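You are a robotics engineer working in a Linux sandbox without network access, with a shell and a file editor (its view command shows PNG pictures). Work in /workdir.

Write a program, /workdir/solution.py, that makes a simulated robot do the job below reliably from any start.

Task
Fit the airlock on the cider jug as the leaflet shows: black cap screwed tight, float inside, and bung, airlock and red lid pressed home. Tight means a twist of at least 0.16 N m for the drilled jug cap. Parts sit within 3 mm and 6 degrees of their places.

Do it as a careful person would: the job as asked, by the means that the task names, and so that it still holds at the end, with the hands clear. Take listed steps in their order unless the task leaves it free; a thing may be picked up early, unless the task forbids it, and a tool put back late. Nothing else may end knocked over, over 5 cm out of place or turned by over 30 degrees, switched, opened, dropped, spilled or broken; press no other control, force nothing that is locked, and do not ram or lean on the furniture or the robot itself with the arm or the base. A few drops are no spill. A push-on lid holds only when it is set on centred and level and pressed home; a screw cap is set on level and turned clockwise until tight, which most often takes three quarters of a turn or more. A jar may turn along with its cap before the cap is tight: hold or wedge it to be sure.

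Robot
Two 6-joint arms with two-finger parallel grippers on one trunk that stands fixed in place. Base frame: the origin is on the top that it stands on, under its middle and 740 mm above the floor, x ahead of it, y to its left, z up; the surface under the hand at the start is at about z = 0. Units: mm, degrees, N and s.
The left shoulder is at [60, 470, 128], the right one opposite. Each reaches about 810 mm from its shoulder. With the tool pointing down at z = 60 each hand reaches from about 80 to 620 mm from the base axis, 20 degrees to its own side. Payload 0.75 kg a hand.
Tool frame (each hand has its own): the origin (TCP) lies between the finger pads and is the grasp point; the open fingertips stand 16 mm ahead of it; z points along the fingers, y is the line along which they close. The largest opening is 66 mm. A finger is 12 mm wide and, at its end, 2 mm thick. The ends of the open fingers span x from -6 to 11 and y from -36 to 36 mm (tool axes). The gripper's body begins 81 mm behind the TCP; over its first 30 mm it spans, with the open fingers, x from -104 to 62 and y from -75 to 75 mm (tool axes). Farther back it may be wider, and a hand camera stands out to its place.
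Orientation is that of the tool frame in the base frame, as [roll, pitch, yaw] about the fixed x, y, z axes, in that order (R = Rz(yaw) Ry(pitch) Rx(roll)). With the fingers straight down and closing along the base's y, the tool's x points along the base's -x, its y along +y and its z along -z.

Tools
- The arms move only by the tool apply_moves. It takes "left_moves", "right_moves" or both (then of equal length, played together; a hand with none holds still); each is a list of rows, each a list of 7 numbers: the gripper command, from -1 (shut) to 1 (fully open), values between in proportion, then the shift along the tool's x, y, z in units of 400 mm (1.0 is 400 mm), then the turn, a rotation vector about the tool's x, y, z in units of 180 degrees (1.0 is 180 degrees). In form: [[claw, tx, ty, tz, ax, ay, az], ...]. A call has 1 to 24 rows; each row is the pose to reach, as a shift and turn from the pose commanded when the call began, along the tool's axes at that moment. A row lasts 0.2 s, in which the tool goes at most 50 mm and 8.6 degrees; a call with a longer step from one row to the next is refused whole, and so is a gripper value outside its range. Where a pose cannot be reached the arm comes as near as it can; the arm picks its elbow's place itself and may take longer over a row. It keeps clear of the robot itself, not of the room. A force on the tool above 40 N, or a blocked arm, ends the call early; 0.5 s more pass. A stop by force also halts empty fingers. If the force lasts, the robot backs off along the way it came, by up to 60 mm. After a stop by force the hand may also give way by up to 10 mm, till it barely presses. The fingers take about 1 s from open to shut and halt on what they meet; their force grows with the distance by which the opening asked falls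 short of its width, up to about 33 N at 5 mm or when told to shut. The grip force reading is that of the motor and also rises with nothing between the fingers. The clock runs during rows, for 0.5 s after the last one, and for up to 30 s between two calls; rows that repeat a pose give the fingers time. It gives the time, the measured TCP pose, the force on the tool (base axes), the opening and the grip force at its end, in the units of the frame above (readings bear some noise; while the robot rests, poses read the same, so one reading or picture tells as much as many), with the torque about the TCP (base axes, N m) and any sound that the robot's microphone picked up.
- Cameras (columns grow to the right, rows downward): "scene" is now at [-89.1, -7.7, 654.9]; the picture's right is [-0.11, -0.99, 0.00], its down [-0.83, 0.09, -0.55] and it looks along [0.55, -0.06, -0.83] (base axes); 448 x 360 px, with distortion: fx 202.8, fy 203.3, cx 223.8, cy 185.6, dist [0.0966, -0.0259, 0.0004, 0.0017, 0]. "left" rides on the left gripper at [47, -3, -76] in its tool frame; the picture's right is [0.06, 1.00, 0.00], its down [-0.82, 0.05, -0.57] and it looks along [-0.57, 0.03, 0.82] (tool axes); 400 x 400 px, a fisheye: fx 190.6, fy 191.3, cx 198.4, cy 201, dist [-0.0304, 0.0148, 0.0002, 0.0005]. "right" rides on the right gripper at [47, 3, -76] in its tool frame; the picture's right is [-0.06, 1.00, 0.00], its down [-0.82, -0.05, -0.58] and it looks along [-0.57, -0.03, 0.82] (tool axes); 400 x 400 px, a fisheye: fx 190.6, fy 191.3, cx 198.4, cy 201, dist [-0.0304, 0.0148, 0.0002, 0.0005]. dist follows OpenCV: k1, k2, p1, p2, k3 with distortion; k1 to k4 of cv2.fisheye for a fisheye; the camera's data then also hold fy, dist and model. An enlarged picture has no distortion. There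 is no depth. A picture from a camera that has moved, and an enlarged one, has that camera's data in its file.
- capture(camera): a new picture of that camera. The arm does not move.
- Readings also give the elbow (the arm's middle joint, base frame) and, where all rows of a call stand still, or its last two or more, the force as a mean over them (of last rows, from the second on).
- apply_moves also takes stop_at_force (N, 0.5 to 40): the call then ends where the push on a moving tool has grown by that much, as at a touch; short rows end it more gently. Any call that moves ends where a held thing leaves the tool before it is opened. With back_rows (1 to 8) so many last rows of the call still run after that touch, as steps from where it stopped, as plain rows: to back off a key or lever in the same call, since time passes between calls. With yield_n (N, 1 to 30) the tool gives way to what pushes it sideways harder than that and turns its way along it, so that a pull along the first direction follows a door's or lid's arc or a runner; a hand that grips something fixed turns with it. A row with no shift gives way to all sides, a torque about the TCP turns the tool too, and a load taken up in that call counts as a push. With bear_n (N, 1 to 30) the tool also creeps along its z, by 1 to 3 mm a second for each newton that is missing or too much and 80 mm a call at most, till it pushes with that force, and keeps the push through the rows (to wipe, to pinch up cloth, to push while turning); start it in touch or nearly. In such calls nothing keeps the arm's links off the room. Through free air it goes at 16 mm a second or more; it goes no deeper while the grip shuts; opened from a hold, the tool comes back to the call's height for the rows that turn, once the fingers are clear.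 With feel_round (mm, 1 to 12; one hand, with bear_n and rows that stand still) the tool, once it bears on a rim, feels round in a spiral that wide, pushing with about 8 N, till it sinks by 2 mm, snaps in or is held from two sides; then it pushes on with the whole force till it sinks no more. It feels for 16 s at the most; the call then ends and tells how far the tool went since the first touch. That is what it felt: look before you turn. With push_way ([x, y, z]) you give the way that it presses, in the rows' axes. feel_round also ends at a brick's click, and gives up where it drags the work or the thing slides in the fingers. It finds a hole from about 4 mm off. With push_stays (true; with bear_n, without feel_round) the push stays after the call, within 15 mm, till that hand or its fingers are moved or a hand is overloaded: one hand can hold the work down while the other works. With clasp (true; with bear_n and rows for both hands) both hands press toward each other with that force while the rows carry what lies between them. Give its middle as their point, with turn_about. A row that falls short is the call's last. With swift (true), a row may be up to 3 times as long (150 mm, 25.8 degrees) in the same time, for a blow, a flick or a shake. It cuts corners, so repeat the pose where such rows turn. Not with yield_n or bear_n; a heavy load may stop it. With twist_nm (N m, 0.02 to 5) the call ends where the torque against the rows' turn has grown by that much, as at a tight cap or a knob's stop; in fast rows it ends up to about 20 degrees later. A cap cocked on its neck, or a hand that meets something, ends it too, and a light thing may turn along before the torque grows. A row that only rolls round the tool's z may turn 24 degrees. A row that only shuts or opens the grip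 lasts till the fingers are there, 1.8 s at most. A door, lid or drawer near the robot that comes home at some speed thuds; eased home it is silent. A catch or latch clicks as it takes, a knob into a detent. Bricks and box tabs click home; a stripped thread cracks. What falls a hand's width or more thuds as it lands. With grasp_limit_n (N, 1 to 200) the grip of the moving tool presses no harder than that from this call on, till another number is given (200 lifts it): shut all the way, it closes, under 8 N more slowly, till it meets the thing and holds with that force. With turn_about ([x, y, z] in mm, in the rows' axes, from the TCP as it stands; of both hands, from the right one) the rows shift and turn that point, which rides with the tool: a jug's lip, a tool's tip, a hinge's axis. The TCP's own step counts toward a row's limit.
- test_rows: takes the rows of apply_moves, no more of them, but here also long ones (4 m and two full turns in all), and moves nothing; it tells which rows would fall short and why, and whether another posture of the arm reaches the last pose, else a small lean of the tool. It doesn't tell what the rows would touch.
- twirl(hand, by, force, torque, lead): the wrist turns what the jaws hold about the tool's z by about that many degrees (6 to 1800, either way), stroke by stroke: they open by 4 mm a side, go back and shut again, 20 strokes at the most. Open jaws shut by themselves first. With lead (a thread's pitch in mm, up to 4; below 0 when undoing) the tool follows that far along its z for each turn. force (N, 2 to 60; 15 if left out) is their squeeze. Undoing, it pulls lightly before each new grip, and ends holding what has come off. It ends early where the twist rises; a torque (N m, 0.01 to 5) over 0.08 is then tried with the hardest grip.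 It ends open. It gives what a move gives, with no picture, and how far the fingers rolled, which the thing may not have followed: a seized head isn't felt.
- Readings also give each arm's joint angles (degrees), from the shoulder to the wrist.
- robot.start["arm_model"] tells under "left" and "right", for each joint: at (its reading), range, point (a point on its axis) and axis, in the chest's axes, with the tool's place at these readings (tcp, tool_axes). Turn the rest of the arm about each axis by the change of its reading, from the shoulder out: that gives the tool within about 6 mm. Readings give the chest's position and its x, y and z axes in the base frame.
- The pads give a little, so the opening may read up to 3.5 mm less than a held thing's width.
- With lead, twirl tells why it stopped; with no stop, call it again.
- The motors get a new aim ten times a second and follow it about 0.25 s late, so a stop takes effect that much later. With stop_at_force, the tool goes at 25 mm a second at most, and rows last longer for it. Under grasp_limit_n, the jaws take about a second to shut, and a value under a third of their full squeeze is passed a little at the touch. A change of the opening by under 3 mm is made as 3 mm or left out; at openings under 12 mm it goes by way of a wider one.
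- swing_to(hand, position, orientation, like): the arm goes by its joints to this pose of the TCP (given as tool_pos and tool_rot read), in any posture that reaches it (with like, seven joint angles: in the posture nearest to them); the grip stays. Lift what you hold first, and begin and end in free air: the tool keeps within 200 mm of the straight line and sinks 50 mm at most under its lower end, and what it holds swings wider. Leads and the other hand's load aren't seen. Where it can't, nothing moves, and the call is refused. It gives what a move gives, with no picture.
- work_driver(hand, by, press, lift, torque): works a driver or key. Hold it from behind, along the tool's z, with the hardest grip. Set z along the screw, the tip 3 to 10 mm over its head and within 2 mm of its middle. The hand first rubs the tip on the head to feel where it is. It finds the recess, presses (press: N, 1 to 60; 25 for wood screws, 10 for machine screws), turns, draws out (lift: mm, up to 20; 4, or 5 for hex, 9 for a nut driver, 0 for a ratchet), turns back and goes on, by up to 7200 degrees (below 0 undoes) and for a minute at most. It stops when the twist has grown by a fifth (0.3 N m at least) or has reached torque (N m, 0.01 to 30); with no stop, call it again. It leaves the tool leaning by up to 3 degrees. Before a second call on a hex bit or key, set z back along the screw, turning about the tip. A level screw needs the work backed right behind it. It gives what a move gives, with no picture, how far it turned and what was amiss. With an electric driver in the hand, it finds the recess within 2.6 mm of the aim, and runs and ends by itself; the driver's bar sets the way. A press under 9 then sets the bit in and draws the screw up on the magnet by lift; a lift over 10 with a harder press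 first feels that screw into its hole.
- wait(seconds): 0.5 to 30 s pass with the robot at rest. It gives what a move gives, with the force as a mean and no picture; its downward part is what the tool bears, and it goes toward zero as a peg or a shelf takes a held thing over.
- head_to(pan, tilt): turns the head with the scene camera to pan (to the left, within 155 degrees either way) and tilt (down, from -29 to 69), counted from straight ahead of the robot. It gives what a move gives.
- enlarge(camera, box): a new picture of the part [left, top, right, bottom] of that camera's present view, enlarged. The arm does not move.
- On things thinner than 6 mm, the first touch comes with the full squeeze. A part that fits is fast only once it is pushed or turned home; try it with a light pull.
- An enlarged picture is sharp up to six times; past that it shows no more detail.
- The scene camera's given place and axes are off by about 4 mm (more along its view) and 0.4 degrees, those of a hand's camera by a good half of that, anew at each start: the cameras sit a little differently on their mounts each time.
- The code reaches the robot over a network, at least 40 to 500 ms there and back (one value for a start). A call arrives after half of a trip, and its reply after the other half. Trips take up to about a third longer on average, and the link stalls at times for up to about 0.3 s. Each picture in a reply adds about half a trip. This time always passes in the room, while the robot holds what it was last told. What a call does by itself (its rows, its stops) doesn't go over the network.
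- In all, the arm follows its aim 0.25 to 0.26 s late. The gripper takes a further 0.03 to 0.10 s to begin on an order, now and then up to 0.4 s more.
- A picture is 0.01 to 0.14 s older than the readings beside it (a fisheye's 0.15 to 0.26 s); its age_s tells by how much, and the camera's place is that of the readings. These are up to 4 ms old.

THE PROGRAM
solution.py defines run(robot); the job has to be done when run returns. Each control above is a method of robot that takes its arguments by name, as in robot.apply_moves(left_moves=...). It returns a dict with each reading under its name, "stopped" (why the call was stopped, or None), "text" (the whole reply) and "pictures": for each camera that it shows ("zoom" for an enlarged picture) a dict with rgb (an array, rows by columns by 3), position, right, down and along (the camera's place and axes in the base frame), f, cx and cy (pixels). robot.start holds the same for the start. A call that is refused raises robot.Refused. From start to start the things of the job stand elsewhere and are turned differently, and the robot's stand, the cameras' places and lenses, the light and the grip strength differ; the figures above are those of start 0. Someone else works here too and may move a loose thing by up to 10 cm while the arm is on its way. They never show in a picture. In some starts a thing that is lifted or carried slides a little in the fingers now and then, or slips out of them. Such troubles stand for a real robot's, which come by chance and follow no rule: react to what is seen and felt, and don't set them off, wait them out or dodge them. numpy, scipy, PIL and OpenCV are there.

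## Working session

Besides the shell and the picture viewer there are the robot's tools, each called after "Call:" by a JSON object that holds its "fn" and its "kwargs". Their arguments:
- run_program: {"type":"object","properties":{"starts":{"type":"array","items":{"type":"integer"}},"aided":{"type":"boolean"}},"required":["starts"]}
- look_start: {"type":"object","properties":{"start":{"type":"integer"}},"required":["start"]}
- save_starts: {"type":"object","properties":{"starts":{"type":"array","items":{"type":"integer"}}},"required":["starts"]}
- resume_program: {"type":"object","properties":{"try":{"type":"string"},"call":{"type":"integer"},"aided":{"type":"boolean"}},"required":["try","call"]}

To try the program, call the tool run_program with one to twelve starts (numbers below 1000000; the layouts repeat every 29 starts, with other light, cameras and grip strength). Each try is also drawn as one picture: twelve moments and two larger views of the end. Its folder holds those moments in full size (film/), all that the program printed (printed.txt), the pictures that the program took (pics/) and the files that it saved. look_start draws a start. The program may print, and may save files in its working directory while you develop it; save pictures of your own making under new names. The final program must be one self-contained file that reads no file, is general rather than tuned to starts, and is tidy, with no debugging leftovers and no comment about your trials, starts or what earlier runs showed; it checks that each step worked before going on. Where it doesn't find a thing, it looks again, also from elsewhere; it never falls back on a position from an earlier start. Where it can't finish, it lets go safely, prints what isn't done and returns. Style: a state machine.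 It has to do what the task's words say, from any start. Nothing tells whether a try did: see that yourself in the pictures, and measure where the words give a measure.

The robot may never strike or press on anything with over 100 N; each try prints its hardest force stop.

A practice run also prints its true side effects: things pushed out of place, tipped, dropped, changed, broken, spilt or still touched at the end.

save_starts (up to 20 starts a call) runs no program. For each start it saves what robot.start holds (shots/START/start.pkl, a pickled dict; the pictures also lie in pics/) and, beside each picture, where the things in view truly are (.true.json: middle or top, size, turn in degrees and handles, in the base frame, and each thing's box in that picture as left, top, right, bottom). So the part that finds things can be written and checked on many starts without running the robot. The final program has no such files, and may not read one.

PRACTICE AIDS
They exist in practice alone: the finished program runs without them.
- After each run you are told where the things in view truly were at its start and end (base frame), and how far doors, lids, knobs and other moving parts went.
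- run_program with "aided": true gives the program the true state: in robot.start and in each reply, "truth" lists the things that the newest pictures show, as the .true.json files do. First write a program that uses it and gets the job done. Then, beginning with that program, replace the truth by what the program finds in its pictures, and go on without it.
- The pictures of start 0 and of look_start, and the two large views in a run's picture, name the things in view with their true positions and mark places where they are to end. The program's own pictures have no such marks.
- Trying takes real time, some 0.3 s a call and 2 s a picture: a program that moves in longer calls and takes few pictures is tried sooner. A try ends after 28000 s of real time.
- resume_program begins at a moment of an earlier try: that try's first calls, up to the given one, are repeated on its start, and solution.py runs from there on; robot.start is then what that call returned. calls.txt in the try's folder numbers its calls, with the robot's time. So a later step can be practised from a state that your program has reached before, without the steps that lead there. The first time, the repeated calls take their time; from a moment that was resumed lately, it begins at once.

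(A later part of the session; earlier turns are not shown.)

```bash
cd /workdir && cat src/d_arm.py src/e_room.py src/f_survey.py
```

```text
# ---------------------------------------------------------------- the arms

UPPER_ARM, CRANK, FOREARM, HAND = 305.9, 11.31, 300., 199.7
WIDEST = 66.
# The six joints, from the shoulder out. The limits keep clear of a straight elbow and a straight wrist.
LIMITS = np.array([[-170, -100, 30, -170, 15, -170], [170, 66, 152, 170, 122, 170]])
EASY = np.array([[-120, -80, 55, -70, 35, -110], [120, 50, 135, 70, 105, 110]])
STIFFNESS = np.array([4.7, 4.7, 4.7, 1.4, 1.4, 1.4])   # N m for a degree


def forward(joints):
    """The tool pose and the elbow, seen from the shoulder."""
    pan, lift, bend, roll, pitch, twist = np.moveaxis(joints, -1, 0)
    elbow = about('z', pan) @ about('y', lift + CRANK) @ UP * UPPER_ARM
    forearm = about('z', pan) @ about('y', lift + bend)
    tool = forearm @ about('z', roll) @ about('y', pitch) @ about('z', twist)
    return pose(elbow + forearm @ UP * FOREARM + tool @ UP * HAND, tool), elbow


def inverse(tool):
    """The joints for a tool pose seen from the shoulder; out of reach, the elbow comes out straight."""
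    x, y, z = np.moveaxis(tool[..., :3, 3] - tool[..., :3, 2] * HAND, -1, 0)
    bend = np.arccos(np.clip((x * x + y * y + z * z - UPPER_ARM ** 2 - FOREARM ** 2) / (2 * UPPER_ARM * FOREARM), -1, 1))
    lift = np.arctan2(np.hypot(x, y), z) - np.arctan2(FOREARM * np.sin(bend), UPPER_ARM + FOREARM * np.cos(bend))
    pan = np.arctan2(y, x)
    wrist = about('y', -np.degrees(lift + bend)) @ about('z', -np.degrees(pan)) @ tool[..., :3, :3]
    joints = [pan, lift, bend, np.arctan2(wrist[..., 1, 2], wrist[..., 0, 2]),
              np.arccos(np.clip(wrist[..., 2, 2], -1, 1)), np.arctan2(wrist[..., 2, 1], -wrist[..., 2, 0])]
    return np.degrees(np.stack(joints, -1)) + [0, -CRANK, CRANK, 0, 0, 0]


def strain(joints):
    """Zero for an easy posture, one for each joint at its limit, endless beyond."""
    share = np.maximum((joints[..., None, :] - EASY) / (LIMITS - EASY), 0).max(-2)
    return np.where(share > 1, np.inf, share ** 2).sum(-1)


def command_for(joints, way=0):
    """The command at which the joints rest at a posture, or (way 1 or -1) just begin to move on from it.

    The lifting joints sag, and their friction makes a dead band; both grow with the reach.
    """
    lift, bend, roll, pitch = np.radians(joints[1:5])
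    hand = HAND * (np.sin(lift + bend) * np.cos(pitch) + np.cos(lift + bend) * np.sin(pitch) * np.cos(roll))
    forearm, upper_arm = FOREARM * np.sin(lift + bend), UPPER_ARM * np.sin(lift + np.radians(CRANK))
    lever = np.array([0, upper_arm + .7 * forearm + .3 * hand, forearm + .4 * hand, 0, 0, 0])
    sag, band = [.05, .25, .05, 0, 0, 0] + .0019 * lever, [.27, .13, .03, .15, .15, .15] + .00145 * np.abs(lever)
    return joints - sag + way * band


def paced(corners, step):
    """Postures through corners in rows of at most `step` mm, starting and ending gently."""
    corners = np.array(corners)
    dense = np.concatenate([np.linspace(a, b, 40, endpoint=False) for a, b in zip(corners, corners[1:])] + [corners[-1:]])
    tools = forward(dense)[0]
    moves = inv(tools[:-1]) @ tools[1:]
    rows = np.maximum(norm(moves[:, :3, 3], axis=1) / step, norm(turn_of(moves[:, :3, :3]), axis=1) / 7.5)
    length = np.r_[0, np.cumsum(rows)]
    paces = np.ones(int(length[-1]) + 2)
    paces[[0, -1]] = .5
    marks = np.cumsum(paces) / paces.sum() * length[-1]
    return np.column_stack([np.interp(marks, length, column) for column in dense.T])


class Arm:
    """One arm: it moves by joint postures, makes up for their friction and learns where it truly is."""

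    def __init__(self, robot, side):
        self.robot, self.side = robot, side
        self.shoulder = np.array([60., 470. if side == 'left' else -470., 128.])
        self.errors = np.zeros(9)      # of the six joints' readings and of the shoulder's place
        self.doubt = np.diag([1.5, 1, 1, 2.5, 2.5, 2.5, 2.5, 2.5, 2.5]) ** 2
        self.heard = ''                # the sounds during its moves
        self.read(robot.start)
        self.given_mount = inv(self.reading) @ camera_of(robot.start['pictures'][side])
        self.mount = None              # the camera's true pose on the hand, once it is measured
        self.aim, self.aim_known = command_for(self.joints), False
        self.opening = WIDEST

    def read(self, reply):
        self.reply = reply
        self.heard += reply.get('heard') or ''
        position, angles, self.force, self.torque, self.gap = [
            np.array(reply[f'{self.side}_{key}']) for key in ('tool_pos', 'tool_rot', 'wrist_force', 'wrist_torque', 'opening')]
        self.reading = pose(position, Rotation.from_euler('xyz', angles, degrees=True).as_matrix())

    @property
    def joints(self):
        return inverse(pose(-self.shoulder) @ self.reading)

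    @property
    def tool(self):
        return self.tool_at(self.joints, self.errors)

    def tool_at(self, joints, errors):
        return pose(self.shoulder + errors[6:]) @ forward(joints + errors[:6])[0]

    def solve(self, tool):
        return inverse(pose(-self.shoulder - self.errors[6:]) @ tool) - self.errors[:6]

    def balls(self, joints, opening, load=()):
        """Centres and radii of balls that fill the arm and its load; the fingers come first."""
        fingers = [(3, way * (opening / 2 + .7 * r), z, r)
                   for z, r in ((11, 4), (0, 7), (-18, 12), (-42, 19)) for way in (-1, 1)]
        hand = np.array([*fingers, (0, -45, -85, 30), (0, 45, -85, 30), (0, 0, -110, 38), (42, 0, -95, 21),
                         (-72, 0, -105, 30), (0, 0, -155, 38), *load])
        tool, elbow = forward(joints + self.errors[:6])
        wrist = tool[..., :3, 3] - tool[..., :3, 2] * HAND
        links = np.stack([elbow + (wrist - elbow) * share for share in (0, .25, .5, .75, 1)], -2)
        return np.concatenate([put(tool, hand[:, :3]), links], -2) + self.shoulder, np.r_[hand[:, 3], [45] * 5]

    # moving

    def play(self, postures):
        """Send postures as rows. Tells whether they all ran."""
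        for first in range(0, len(postures), 24):
            chunk = np.array(postures[first:first + 24])
            steps = inv(forward(self.aim)[0]) @ forward(chunk)[0]
            claw = np.full(len(chunk), 2 * self.opening / WIDEST - 1)
            rows = np.c_[claw, steps[:, :3, 3] / 400, turn_of(steps[:, :3, :3]) / 180]
            self.read(self.robot.apply_moves(**{f'{self.side}_moves': rows.tolist()}))
            if self.reply['stopped']:
                self.aim, self.aim_known = command_for(self.joints) - self.giving(self.force), False
                return False
            self.aim = chunk[-1]
        return True

    def steer(self, goal):
        """One short move that aims the true tool at a goal, with the joints' dead band taken up."""
        wanted = self.solve(goal) - self.joints
        if np.abs(wanted).max() > 60 or np.any(np.abs(self.joints + wanted - LIMITS.mean(0)) > np.ptp(LIMITS, axis=0) / 2 + 6):
            raise Trouble('the place is out of reach')
        way = np.sign(wanted) * (np.abs(wanted) > .08)
        start = self.aim + way * np.maximum(way * (command_for(self.joints, way) - self.aim), 0)
        if not self.play(paced([start, start + wanted], 15)):
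            raise Trouble('the hand was stopped')

    def settle(self, goal, within=.8):
        for _ in range(4):
            self.steer(goal)
            if norm((self.tool - goal)[:3, 3]) < within:
                break

    def rise(self, height):
        """Go straight up, or as nearly so as the joints' ranges let."""
        goal = self.solve(raised(self.tool, height))
        self.steer(self.tool_at(goal.clip(LIMITS[0] - 5, LIMITS[1] + 2), self.errors))

    def set_opening(self, opening):
        if opening != self.opening:
            self.opening = opening
            self.play([self.aim])

    def confirm_aim(self):
        """After a stop, or at the start, the command is only roughly known: set it outright."""
        if not self.aim_known:
            tool = self.tool_at(self.aim, np.zeros(9))
            self.read(self.robot.swing_to(
                hand=self.side, position=tool[:3, 3].tolist(), like=self.reply[f'{self.side}_joint angles'],
                orientation=Rotation.from_matrix(tool[:3, :3]).as_euler('xyz', degrees=True).tolist()))
            self.aim_known = True

    def giving(self, force):
        """How far the soft joints give under a force on the tool."""
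        tools = forward(self.joints + np.r_[np.zeros((1, 6)), .01 * np.eye(6)])[0][:, :3, 3]
        return (tools[1:] - tools[0]) / np.radians(.01) / 1000 @ force / STIFFNESS

    def push(self, force):
        """One step toward pushing straight down with a force: no sideways push, which would tip the jug."""
        missing = force * UP - self.force
        missing = np.clip(missing - np.clip(missing, -1, 1) * [1.5, 1.5, 0], -9, 9) * [.6, .6, .9]
        aim = self.aim - self.giving(missing)
        self.play([(self.aim + aim) / 2, aim])

    def ease(self, force=0):
        """Stay in place, and push down with no more than a force."""
        self.play(paced([self.aim, command_for(self.joints) - self.giving(force * UP)], 15))

    # seeing

    def zoom(self, box):
        picture = self.robot.enlarge(camera=self.side, box=[int(edge) for edge in box])['pictures']['zoom']
        self.reading = camera_of(picture) @ inv(self.given_mount)
        return picture

    def measure_mount(self):
        """Find how the camera sits on the hand from where it shows the fingertips."""
        picture, fingers = self.zoom([120, 120, 280, 280]), fingertips(self.gap)
        view, camera = View(picture, self.given_mount), pose(self.given_mount[:3, 3])

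        def model(numbers):
            return [(fingers, camera @ pose(numbers[:3], turn(numbers[3:])) @ inv(camera))]

        shifts = grid(*[span(7, 1)] * 3)
        start = [*shifts[view.scan(fingers, pose(), shifts, 1).argmax()], 0, 0, 0]
        numbers, (quality,) = view.align(model, [2.5, 2.5, 2.5, .25, .25, .25], start)
        if quality > .5:
            self.mount = inv(model(numbers)[0][1]) @ self.given_mount

    def look(self, shape, where, margin):
        """A close view of a shape, with `margin` mm round it."""
        mount = self.given_mount if self.mount is None else self.mount
        whole = View(self.robot.start['pictures'][self.side], self.tool @ mount)
        return View(self.zoom(frame_round(whole, shape, where, margin)), self.tool @ mount)

    def learn(self, seen, expected, height):
        """Refine the arm's errors from a thing seen at one pose that should be at another.

        Gives the thing's pose as it is seen with the refined errors.
        """
        joints, in_hand = self.joints, inv(self.tool) @ seen

        def miss(errors):
            off = self.tool_at(joints, errors) @ in_hand - expected
            return np.r_[off[:3, 3] + height * off[:3, 2], np.degrees(off[:3, 2])]

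        residual, noise = miss(self.errors), np.diag([4., 4, 2, 1, 1, 1]) ** 2
        slope = np.column_stack([(miss(self.errors + .01 * e) - residual) / .01 for e in np.eye(9)])
        self.doubt += np.eye(9) * .1 ** 2
        spread = slope @ self.doubt @ slope.T + noise
        surprise = np.maximum(residual ** 2 / np.diag(spread) / 4, 1)
        gain = self.doubt @ slope.T @ inv(spread + np.diag(np.diag(spread) * (surprise ** 2 - 1)))
        self.errors = self.errors - gain @ residual
        self.doubt = self.doubt - gain @ slope @ self.doubt
        return self.tool @ in_hand


def frame_round(view, shape, where, margin):
    """The box of a fisheye's view whose enlargement holds a shape with `margin` mm round it."""
    rings = np.concatenate([about('z', span(180, 30)) @ [r, 0, z] for z, r in shape.outer])
    points = put(inv(view.camera) @ where, rings)
    depths = points[:, 2:].clip(20)
    low = ((points[:, :2] - margin) / depths).min(0).clip(-1.25, .8)
    high = ((points[:, :2] + margin) / depths).max(0).clip(low + .2, 1.25)
    return view.pixels(put(view.camera, 100 * np.c_[[low, high], [1, 1]])).ravel()


# ---------------------------------------------------------------- the room

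# Upright cylinders (x, y, radius, top): the camera's post and the feet of the arms.
ROBOT = [(0, 0, 38, 800), (60, 470, 95, 30), (60, -470, 95, 30), (60, 470, 55, 170), (60, -470, 55, 170)]
UNSEEN = [(700, 0, 560, 265)]    # stands in for everything until the table has been looked at
MARGIN = 35.                     # kept from everything on the way


def cylinders_of(thing, where):
    if thing is JUG:
        return [(*where[:2, 3], 64, 212), (*where[:2, 3], 22, 232)]
    if thing is BLOCK:
        return [(*where[:2, 3], 37, 26), *[(x, y, 11, 26) for x, y, _ in put(where, grid([-26, 26], [-26, 26], [0]))]]
    heights = np.arange(thing.shape.top - 6, 0, -12)
    radii = np.interp(heights, *thing.shape.outer.T)
    rise = 6 * abs(where[2, 2]) + radii * np.sqrt(max(0, 1 - where[2, 2] ** 2))
    points = put(where, heights[:, None] * UP)
    return np.c_[points[:, :2], radii, points[:, 2] + rise].tolist()


def balls_of(part, held):
    heights = np.arange(6, part.shape.top, 20)
    return np.c_[put(held, heights[:, None] * UP), np.interp(heights, *part.shape.outer.T)].tolist()


def gaps(points, cylinders):
    """The distance from each point to the nearest cylinder."""
    x, y, radius, top = np.transpose(cylinders)
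    aside, above = np.hypot(points[..., :1] - x, points[..., 1:2] - y) - radius, points[..., 2:] - top
    return (np.hypot(aside.clip(0), above.clip(0)) + np.maximum(aside, above).clip(None, 0)).min(-1)


def clearance(arm, joints, cylinders, opening, load=()):
    """The least distance of the arm from the cylinders and the table, which the fingers may come near."""
    centres, radii = arm.balls(joints, opening, load)
    over_table = centres[..., 2] + 18 * (np.arange(len(radii)) < 8)
    return (np.minimum(gaps(centres, cylinders), over_table) - radii).min(-1)


def awkwardness(arm, tools, rise, cylinders, opening):
    """The cost of reaching tool poses from `rise` mm above them; endless where it can't be done."""
    low, high = arm.solve(tools), arm.solve(raised(tools, rise))
    cost = np.maximum(strain(low), strain(high)) + np.where(np.abs(high - low).max(-1) > 45, np.inf, 0)
    cost += .1 * (low[..., 3] / 90) ** 2
    able = np.isfinite(cost)
    room = np.minimum(*[clearance(arm, joints[able], cylinders, opening) for joints in (low, high)])
    cost[able] += np.where(room < 2, np.inf, (np.maximum(20 - room, 0) / 12) ** 2)
    return cost


def route(arm, goal, cylinders, load=()):
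    """Postures from the arm's aim to a goal that keep the margin as well as may be."""
    random = np.random.default_rng(0)
    opening = max(arm.opening, arm.gap)
    best = np.linspace(arm.aim, goal, 4)
    for spread in (0, 40, 25, 15, 8, 4):
        paths = np.tile(best, (60 if spread else 1, 1, 1))
        paths[1:, 1:3] += random.normal(size=(len(paths) - 1, 2, 6)).cumsum(1) * [.6, .6, .8, .5, .5, .3] * spread
        paths[:, 1:3] = paths[:, 1:3].clip(*LIMITS)
        samples = np.concatenate([np.linspace(paths[:, i], paths[:, i + 1], 10, axis=1) for i in range(3)], 1)
        room = clearance(arm, samples, cylinders, opening, load)
        tips = forward(samples)[0][..., :3, 3]
        lengths = norm(np.diff(tips, axis=1), axis=-1) + 2 * np.abs(np.diff(samples, axis=1)).max(-1)
        costs = (lengths * (1 + (np.maximum(MARGIN - room[:, 1:], 0) / 8) ** 2)).sum(1)
        best, room = paths[costs.argmin()], room[costs.argmin()]
        if not spread and room.min() > MARGIN:
            break
    if room.min() < min(room[0], room[-1], 15) - 8:
        raise Trouble('there is no clear way')
    return best


# ---------------------------------------------------------------- the survey of the table

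CELL = 2.
XS, YS = np.arange(-120, 641, CELL), np.arange(-580, 581, CELL)


def stitched(tiles):
    """One view from enlarged pictures that were taken from one pose."""
    f = np.mean([tile['f'] for tile in tiles])
    corners = np.array([(np.array(corner) - [tile['cx'], tile['cy']]) * f / tile['f']
                        for tile in tiles for corner in ((0, 0), tile['rgb'].shape[1::-1])])
    (left, top), (width, height) = corners.min(0), np.ptp(corners, axis=0).astype(int)
    rgb = np.zeros((height, width, 3), np.uint8)
    for tile in tiles:
        scale = f / tile['f']
        warp = np.array([[scale, 0, -left - scale * tile['cx']], [0, scale, -top - scale * tile['cy']]])
        cv2.warpAffine(tile['rgb'], warp, (int(width), int(height)), rgb, cv2.INTER_LINEAR, cv2.BORDER_TRANSPARENT)
    return View(dict(rgb=rgb, f=f, cx=-left, cy=-top), camera_of(tiles[0]))


def ramp(values, low, high):
    return np.clip((values - low) / (high - low), 0, 1)


def mean_over(image, width):
    return cv2.blur(image, (int(width / CELL) | 1,) * 2)


def mean_round(image, inner, outer):
    return (mean_over(image, outer) * outer ** 2 - mean_over(image, inner) * inner ** 2) / (outer ** 2 - inner ** 2)


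def resting(thing, spot, tilt, yaw):
    """The pose of a thing that rests on the table with its middle over a spot."""
    rotation, shape = about('z', yaw) @ about('y', tilt), thing.shape
    return pose([*spot[:2], shape.radius if tilt == 90 else shape.middle] - rotation[:, 2] * shape.middle, rotation)


def stances(thing, tilts):
    """The tilts and yaws at which a thing can rest."""
    return [(tilt, yaw) for tilt in tilts for yaw in range(0, 360 if tilt == 90 else 90 if thing is BLOCK else 1, 15)]


def stance_of(where):
    """The tilt and yaw of the resting pose that is nearest to a pose."""
    x, y, z = where[:3, 2]
    return (90, np.degrees(np.arctan2(y, x))) if abs(z) < .7 else (0 if z > 0 else 180, 0)


def middle_of(thing, where):
    return put(where, thing.shape.middle * UP)[0]


class Map:
    """The table from above as a view shows it, with colours told by how they differ from the wood's."""

    def __init__(self, view):
        self.view = view
        self.cells = grid(XS, YS, [0]).reshape(len(XS), len(YS), 3)
        pixels = view.pixels(self.cells)
        shown = view.shows(pixels)
        tone = np.log(view.sample(view.rgb, pixels) + np.float32(10))
        wooden = shown & (tone[..., 0] - tone[..., 2] > .15)
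        tone -= np.median(tone[wooden], 0) if wooden.any() else 0
        light, blue, red = tone.mean(2), tone[..., 2] - tone[..., 0], tone[..., 0] - tone[..., 1]
        self.colours = {name: likeness * shown for name, likeness in dict(
            wood=(1 - ramp(np.abs(blue), .2, .35)) * (1 - ramp(np.abs(red), .15, .25)) * ramp(light, -.8, -.5),
            pale=ramp(blue, .2, .38) * ramp(light, -.3, 0),
            dark=ramp(-light, .4, .7) * ramp(blue, -.3, 0),
            hole=ramp(-light, .5, 1.1),
            uneven=ramp(np.abs(light - mean_over(light, 30)), .06, .2),
            red=ramp(red, .5, .7),
            amber=ramp(red, .12, .25) * (1 - ramp(red, .5, .7)) * ramp(-light, .25, .5)).items()}
        self.taken = np.zeros(shown.shape, np.uint8)   # cells that a known thing hides
        self.covers = []

    def behind(self, points):
        """The columns and rows of the cells that points hide, and how much larger things look there."""
        eye = self.view.eye
        stretch = eye[2] / np.maximum(eye[2] - points[:, 2:], 30)
        return (((eye + (points - eye) * stretch)[:, :2] - [XS[0], YS[0]]) / CELL)[:, ::-1], stretch[:, 0]

    def take(self, thing, where):
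        """Note a thing, so that it isn't mistaken for another."""
        shape = Shape([(0, 46), (26, 46)], []) if thing is BLOCK else thing.shape
        self.covers += [] if thing is BLOCK else [(shape, where)]
        heights = np.linspace(0, shape.top, 30)
        cells, stretches = self.behind(put(where, heights[:, None] * UP))
        for cell, radius in zip(cells.astype(int).tolist(), (np.interp(heights, *shape.outer.T) + 2) * stretches / CELL):
            cv2.circle(self.taken, cell, int(radius), 1, -1)

    def spots(self, colour, width, height):
        """The likeliest places of a patch of colour that has wood round it, each with its likelihood."""
        patch, eye = self.colours[colour] * (1 - self.taken), self.view.eye
        wood = mean_round(np.maximum(self.colours['wood'], self.taken), 1.5 * width + 16, 1.5 * width + 50)
        score = (mean_over(patch, width) - mean_round(patch, 1.5 * width, 2.5 * width)) * ramp(wood, .2, .7)
        for _ in range(8):
            row, column = np.unravel_index(score.argmax(), score.shape)
            if score[row, column] > .15:
                yield score[row, column], eye + (self.cells[row, column] - eye) * (1 - height / eye[2])
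            cv2.circle(score, (int(column), int(row)), int((width + 10) / CELL), 0, -1)

    def fits(self, thing, spot, tilt):
        """Resting poses near a spot, each with the share of the thing's outline that lies on edges."""
        view, reach = self.view.cropped(spot, 2.2 * thing.mark[1] + 50), 6 + thing.mark[1] / 3
        shifts, yaws = grid(span(reach, reach / 8), span(reach, reach / 8), [0]), np.array(stances(thing, [tilt]))[:, 1]
        scores = np.array([view.scan(thing.shape, resting(thing, spot, tilt, yaw), shifts, reach / 8, self.covers)
                           for yaw in yaws])
        for best in np.argsort(-scores.max(1))[:4]:
            yaw, near = yaws[best], spot + shifts[scores[best].argmax()]

            def model(numbers):
                return [(thing.shape, resting(thing, near[:2] + numbers[:2], tilt, yaw + numbers[2]))]

            numbers, (quality,) = view.align(model, [6, 6, 8], covers=self.covers, widths=(3, 2, 1.5, 1, 1))
            yield model(numbers)[0][1], quality

    def find(self, thing, tilt):
        """The pose of a thing that rests on the table at a tilt, or None."""
        best, found = 1.1 if thing in PARTS else .8, None
        for likelihood, spot in self.spots(*thing.mark):
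            for where, quality in self.fits(thing, spot, tilt):
                axis = self.behind(put(where, np.linspace(.1, .9, 12)[:, None] * thing.shape.top * UP))[0]
                filled = View.sample(self.colours[thing.mark[0]].astype(np.float32), axis[None]).mean()
                score = quality * (quality > .45) + .4 * likelihood + .3 * filled
                if score > best:
                    best, found = score, where
            if best > 1.25:
                break
        return found

    def gained(self, colour, earlier, spot, reach):
        """How fully a colour has newly come to fill some patch near a spot, since an earlier map."""
        new = self.colours[colour] - cv2.dilate(earlier.colours[colour], np.ones((9, 9)))
        return mean_over(new.clip(0), 40)[norm(self.cells - spot, axis=-1) < reach].max()

    def clutter(self):
        """Cylinders for the large things at the back of the table, which rise steeply from their near edge."""
        known = cv2.dilate(self.taken, np.ones((15, 15)))
        foreign = (mean_over((1 - self.colours['wood']) * (1 - known), 40) > .6).astype(np.uint8) * (XS[:, None] > 280)
        foreign |= known & cv2.morphologyEx(foreign, cv2.MORPH_CLOSE, np.ones((3, 111)))
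        depth = (foreign.cumsum(0) * foreign * CELL)[::-1][::15, ::20]
        cells = self.cells[::-1][::15, ::20]
        return [(x, y, 28, min(265, 80 + 2.8 * deep)) for (x, y, _), deep in zip(cells[depth > 0], depth[depth > 0]) if deep < 150]
```

```bash
cd /workdir && cat src/g_job.py | head -330
```

```text
# ---------------------------------------------------------------- the job

HOVER = 55.                       # how far over a part the hand first looks at it
SPINS = np.arange(0., 360., 10.)  # the turns about its axis at which a standing part can be taken
ROLLS = np.r_[-14:15:7, 166:195:7]   # and a lying one
RELAY = 2.5                       # the cost of setting a part down on its way
TWIST = .28                       # N m more than a free cap takes: it is tight with room to spare
PRESS = 33.                       # N: seats any push fit, and stays under the arm's overload stop
SETBACKS = 10                     # for one part, before the job is given up
SHIFT = 100.                      # how far someone else may move a thing
CORNER = np.array([8.6, 0, 16])   # the fingertips' lower corner, in the tool frame


# The tool's pose in the part's frame, the fingers' opening, and where the part is set down on its way, if anywhere.
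Way = namedtuple('Way', 'cost arm grip opening stopover', defaults=[None])


def tool_rotation(pitch):
    """The fingers lean from straight down toward +x, with the camera on the lower side."""
    return about('y', -pitch) @ np.diag([-1., 1., -1.])


def standing_grip(low, pitch):
    """The tool's pose in the frame of a standing part: the axis runs through the fingers' lower corner at `low`."""
    rotation = tool_rotation(pitch)
    corner, tip = rotation @ CORNER, rotation @ (CORNER - [5 * max(0, 1 - pitch / 45), 0, 0])
    return pose([-tip[0], 0, low - corner[2]], rotation)


def lying_grip(waist, pitch):
    """The tool's pose in the frame of a lying part: the fingertips reach 9 mm past its axis."""
    rotation = tool_rotation(pitch)
    return pose(waist * UP - rotation @ [3, 0, 7], rotation)


def grips_for(part, tilt):
    """The grips for a part that rests at a tilt, each with a cost."""
    if tilt == 90:
        return [(((pitch - 62) / 30) ** 2, lying_grip(part.waist, pitch)) for pitch in (55, 62, 70, 80, 90)]
    top = part.shape.top
    frame, low = (pose(top * UP, about('y', 180)), top - part.waist) if tilt else (pose(), part.low)
    return [(((pitch - 40) / 25) ** 2, frame @ standing_grip(low, pitch)) for pitch in (0, 15, *range(25, 56, 5))]


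def unspun(grip):
    """A grip, spun about the part's axis so that the fingers close along the part's y."""
    return spin(np.degrees(np.arctan2(grip[0, 1], grip[1, 1]))) @ grip


def settled(part, seen):
    """The resting pose that is nearest to a part's pose as it is seen."""
    where = resting(part, middle_of(part, seen), *stance_of(seen))
    return raised(where, (middle_of(part, seen) - middle_of(part, where))[2])


class Job:
    """The state machine. Each state is a method that gives the name of the next one."""

    def __init__(self, robot):
        self.robot = robot
        self.arms = [Arm(robot, side) for side in ('left', 'right')]
        self.arm = self.arms[0]     # the one at work
        self.where = {}             # the pose of each thing on the table, as last seen
        self.surveyed = {}          # the same, as the survey found it
        self.clutter = UNSEEN
        self.table = None           # the survey's map, as long as it can be trusted
        self.done = []              # the parts that are fitted
        self.setbacks = 0
        self.way = None             # the plan for the part
        self.held = None            # the held part's pose in the tool frame
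        self.askew = False          # it has slid so far that this pose can't be trusted
        self.goal = None            # the pose that the held part is brought to
        self.on_jug = False         # the part is set on the jug
        self.fast = False           # and it was felt or heard to go home
        self.loose = 0              # the push fits on the jug that are not home
        self.proud = 0              # how far the part stands over its seat
        self.viewpoint = None       # the tool's pose by the jug from which the seat was measured
        self.level = 0              # the height of the jug's foot, as seen from there
        self.twists = []            # the twist after each step of screwing

    def run(self):
        state = 'survey'
        while state:
            try:
                state = getattr(self, state)()
            except (Trouble, self.robot.Refused, ValueError, cv2.error) as trouble:
                print(f'{state}: {trouble}')
                self.setbacks += 1
                state = 'back_off' if self.setbacks <= SETBACKS + 3 else None
            if state == 'survey' and self.setbacks > SETBACKS:
                state = 'finish' if self.held is None else 'stop_over'
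        missing = [part.name for part in PARTS if part not in self.done]
        print(f'Not fitted: {", ".join(missing)}.' if missing else 'The airlock is fitted.')

    # what is known

    @property
    def part(self):
        return PARTS[min(len(self.done), len(PARTS) - 1)]

    @property
    def width(self):
        return 2 * self.part.shape.radius

    @property
    def wide(self):
        """The opening with which the fingers go round the part."""
        return min(self.width + 20, WIDEST)

    @property
    def clear(self):
        """How far the hand rises from its grip to be clear of the part."""
        return self.part.shape.top - self.part.low + 15

    @property
    def stack(self):
        """The parts that are on the jug."""
        return self.done + [self.part] * self.on_jug

    def seat(self, part):
        return raised(self.where[JUG], part.seat)

    def obstacles(self, *without):
        things = [*self.where.items(), *[(part, self.seat(part)) for part in self.stack]]
        return ROBOT + self.clutter + [c for thing, where in things if thing not in without for c in cylinders_of(thing, where)]

    def gripping(self):
        return self.held is not None and .55 * self.width < self.arm.gap < self.width + 4

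    def over_goal(self, height):
        """The tool pose that holds the part straight over its goal."""
        return raised(self.goal, height) @ inv(self.held)

    def height(self):
        """How far the held part is over its goal."""
        return (self.arm.tool @ self.held - self.goal)[2, 3]

    def listen(self):
        """Keep count of the loose push fits: each snaps as it goes home, and pops if it comes out again."""
        for arm in self.arms:
            self.loose += arm.heard.count('pop') - arm.heard.count('snap')
            arm.heard = ''
        return self.loose

    def note_off_jug(self):
        self.on_jug, self.fast, self.loose = False, False, max(self.listen() - 1, 0)

    # moving

    def by_jug(self, arm, postures):
        """Whether postures take the arm where the jug could stand after someone has moved it."""
        x, y, _ = self.where[JUG][:3, 3]
        return clearance(arm, postures, [(x, y, JUG.shape.radius + SHIFT, JUG.shape.top)], arm.gap) < 10

    def travel(self, arm, goal):
        """Move along a clear way. Beside the jug, go in short legs and see before each that it is still there."""
        load = balls_of(self.part, self.held) if self.held is not None and arm is self.arm else ()
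        postures = paced(route(arm, goal, self.obstacles(), load), 36)
        halts = np.flatnonzero(self.by_jug(arm, postures))[::2] if self.table else []
        for number, leg in enumerate(np.split(postures, halts)):
            if number and self.jug_has_moved():
                raise Trouble('the jug has been moved')
            if not arm.play(leg):
                raise Trouble('the hand was stopped on its way')
        arm.confirm_aim()

    def park(self, arm):
        goal = np.array([np.sign(arm.shoulder[1]) * 30, -35, 95, 0, 105, 0])
        if np.abs(arm.aim - goal).max() > 3:
            self.travel(arm, goal)

    def hover(self, tool):
        """Bring the working hand to a pose, with the other one out of the way."""
        for arm in self.arms:
            if arm is not self.arm:
                self.park(arm)
        self.travel(self.arm, command_for(self.arm.solve(tool)))

    def lower(self, deepest):
        """Let the held part down in small steps until something bears it."""
        owed = 0
        while owed < 3.5 and self.height() > deepest:
            before = self.height()
            self.arm.steer(self.over_goal(before - 2))
            owed = max(0, owed + 1.7 - (before - self.height()))

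    def bear_down(self):
        """Push ever harder, until all has snapped home or the fingers slide. Tells whether it took the full force."""
        arm, at_full_force = self.arm, 0
        for _ in range(12):
            if self.listen() <= 0 or at_full_force == 3 or self.height() < -4:
                break
            arm.push(PRESS)
            at_full_force += arm.force[2] > PRESS - 3
        arm.ease(6)
        return at_full_force == 3

    def let_go(self):
        self.arm.set_opening(self.wide)
        self.held, self.askew = None, False
        self.arm.rise(self.clear)

    # seeing

    def views(self):
        """Views of the table: from the head, and then from the hands, for what the jug hides."""
        for pan, tilt in ((0, 56), (20, 64), (-20, 64)):
            self.robot.head_to(pan=pan, tilt=tilt)
            boxes = [[left, top, left + 140, top + 112] for left in (24, 154, 284) for top in (92, 196)]
            view = stitched([self.robot.enlarge(camera='scene', box=box)['pictures']['zoom'] for box in boxes])
            yield view
            for arm in self.arms if JUG in self.where and pan == 0 else ():
                jug = self.where[JUG][:3, 3]
                spot = jug + 140 * unit((jug - view.eye) * [1, 1, 0])
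                tools = np.array([pose(spot + height * UP) @ spin(SPINS) @ pose([back, 0, 0], tool_rotation(0))
                                  for height, back in grid([200, 280], [-120, -40, 40])]).reshape(-1, 4, 4)
                cameras = (tools @ arm.given_mount)[:, :3, 3]
                costs = awkwardness(arm, tools, 0, self.obstacles(), WIDEST) + (cameras - spot) @ unit(jug - spot) / 100
                if np.isfinite(costs.min()):
                    self.travel(arm, command_for(arm.solve(tools[costs.argmin()])))
                    view_from_hand = arm.look(FLOAT.shape, pose(spot), 150)
                    self.park(arm)
                    yield view_from_hand

    def search(self, table, things, found):
        """Find in a map what earlier ones did not show: first as each thing last rested, then toppled."""
        for thing in things:
            last = stance_of(self.where[thing])[0] if thing in self.where else thing.rests[0]
            for tilt in sorted(thing.rests, key=lambda tilt: tilt != last):
                if thing not in found and (where := table.find(thing, tilt)) is not None:
                    found[thing] = self.where[thing] = self.surveyed[thing] = where
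            if thing in found:
                table.take(thing, found[thing])
            for part in self.stack if thing is JUG and JUG in found else ():
                table.take(part, self.seat(part))

    def jug_has_moved(self):
        picture = self.robot.capture(camera='scene')['pictures']['scene']
        table = Map(View(picture, camera_of(picture)))
        behind = self.surveyed[JUG][:3, 3] + .2 * (self.surveyed[JUG][:3, 3] - table.view.eye) * [1, 1, 0]
        return table.gained('amber', self.table, behind, 200) > .7

    def sight(self, thing, shape, guess, reach, others=()):
        """Where the working hand sees a thing that should be near a guess, or else near one of the others."""
        arm, load, box = self.arm, self.part.shape, (reach, reach, .7 * reach)
        view = arm.look(shape, guess, reach)
        covers = [] if self.held is None else [(load, load.swollen(arm.tool @ self.held, 1.5))]
        seen, quality = view.locate(shape, guess, box, .7 + np.sqrt(np.diag(arm.doubt)[3:5].max()), covers)
        if others and (quality < .72 or self.setbacks):
            seen, quality = view.likeliest(shape, (seen, quality), others, box)
        if quality < .5:
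            raise Trouble(f'the {thing.name} is not where it was')
        return seen

    def sight_part(self, reach, tilts=()):
        """Find the part on the table; it may have come to rest at one of the tilts."""
        part = self.part
        others = [resting(part, middle_of(part, self.where[part]), *stance) for stance in stances(part, tilts)]
        seen = self.sight(part, part.shape, self.where[part], reach, others)
        expected = resting(part, middle_of(part, self.surveyed[part]), *stance_of(seen))
        self.where[part] = settled(part, self.arm.learn(seen, expected, part.shape.middle))

    def sight_jug(self, reach):
        """Find the jug by the topmost thing on it, and aim at the part's seat."""
        top = [JUG, *[part for part in self.done if part is not FLOAT]][-1]
        seen = self.sight(top, IN_STACK[top], self.seat(top), reach)
        seen = self.arm.learn(seen, raised(self.surveyed[JUG], top.seat), top.shape.top)
        self.where[JUG] = pose(put(seen, top.shape.top * UP)[0] - (top.seat + top.shape.top) * UP)
        self.goal[:3, 3] = self.seat(self.part)[:3, 3]

    def sight_fitted(self, reach):
        """Find the part that has been set on the jug. Gives its tilt."""
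        part = self.part
        seen = self.sight(part, IN_STACK[part], raised(self.seat(part), self.proud), reach)
        x, y, z = put(seen, part.shape.top * UP)[0]
        self.proud = z - part.shape.top - part.seat - self.level
        self.where[JUG] = pose([x, y, self.level])
        return angle_between(seen[:3, 2], UP)

    def sight_load(self):
        """Find how the part sits in the fingers; it may have slid or swivelled between the pads."""
        arm, part = self.arm, self.part
        if not self.gripping():
            raise Trouble(f'the {part.name} is not in the fingers')
        view = arm.look(part.shape, arm.tool @ self.held, 12)
        squash = min(.99, (arm.gap + 1.7) / self.width) if part is BUNG else 1
        fits = []
        for reach, swivel in ((6, 0), (12, 0), (9, 15), (9, -15), (9, 30), (9, -30)):
            guess = arm.tool @ pose([3, 0, 9], about('y', swivel)) @ pose([-3, 0, -9]) @ self.held
            seen, quality = view.locate(part.shape, guess, (reach,) * 3, 5, squash=squash)
            fits.append((seen, quality - .1 * (swivel != 0)))
            if quality > .65:
                break
        seen, quality = max(fits, key=lambda fit: fit[1])
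        self.askew = quality < .45
        if self.askew:
            raise Trouble(f'the {part.name} sits badly in the fingers')
        self.held = inv(unspun(inv(seen) @ arm.tool))

    # planning

    def easiest(self, arm, where, grip, rise, *without, opening=None):
        """The least cost of a grip as it is spun round the part at one pose or at each of many, and that grip."""
        grips = spin(ROLLS if stance_of(where.reshape(-1, 4, 4)[0])[0] == 90 else SPINS) @ grip
        costs = awkwardness(arm, where[..., None, :, :] @ grips, rise, self.obstacles(*without), opening or self.wide)
        return costs.min(-1), grips[costs.argmin(-1)]

    def fitting(self, arm, grip):
        """The cost of bringing the part home by a grip, and the tool's pose on the seated part."""
        mouth = raised(self.seat(self.part), max(self.part.entry - 18, 0))
        return self.easiest(arm, mouth, grip, max(45, self.clear), *self.stack, self.part)

    def takings(self, where):
        """The ways to pick the part up; where it is hemmed in, the fingers open less."""
        for arm in self.arms:
            for cost, grip in grips_for(self.part, stance_of(where)[0]):
                for extra, opening in ((0, self.wide), (.6, self.width + 10)):
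                    taking, turned = self.easiest(arm, where, grip, HOVER, self.part, opening=opening)
                    if np.isfinite(taking):
                        yield Way(cost + extra + taking, arm, turned, opening)

    def free_places(self, tilt):
        """Poses to set the part down at, and the cost of bringing it home from each."""
        part = self.part
        spots = grid(np.arange(150, 451, 50), span(200, 50), [0])
        spots = spots[gaps(spots, self.obstacles(part)) > part.shape.middle + 50]
        places = np.array([resting(part, spot, tilt, yaw) for spot in spots for yaw in range(0, 360 if tilt else 1, 30)])
        costs = [cost + self.fitting(arm, grip)[0] + self.easiest(arm, places, grip, HOVER, part)[0]
                 for arm in self.arms for cost, grip in grips_for(part, tilt)]
        return places, np.min(costs, 0)
```

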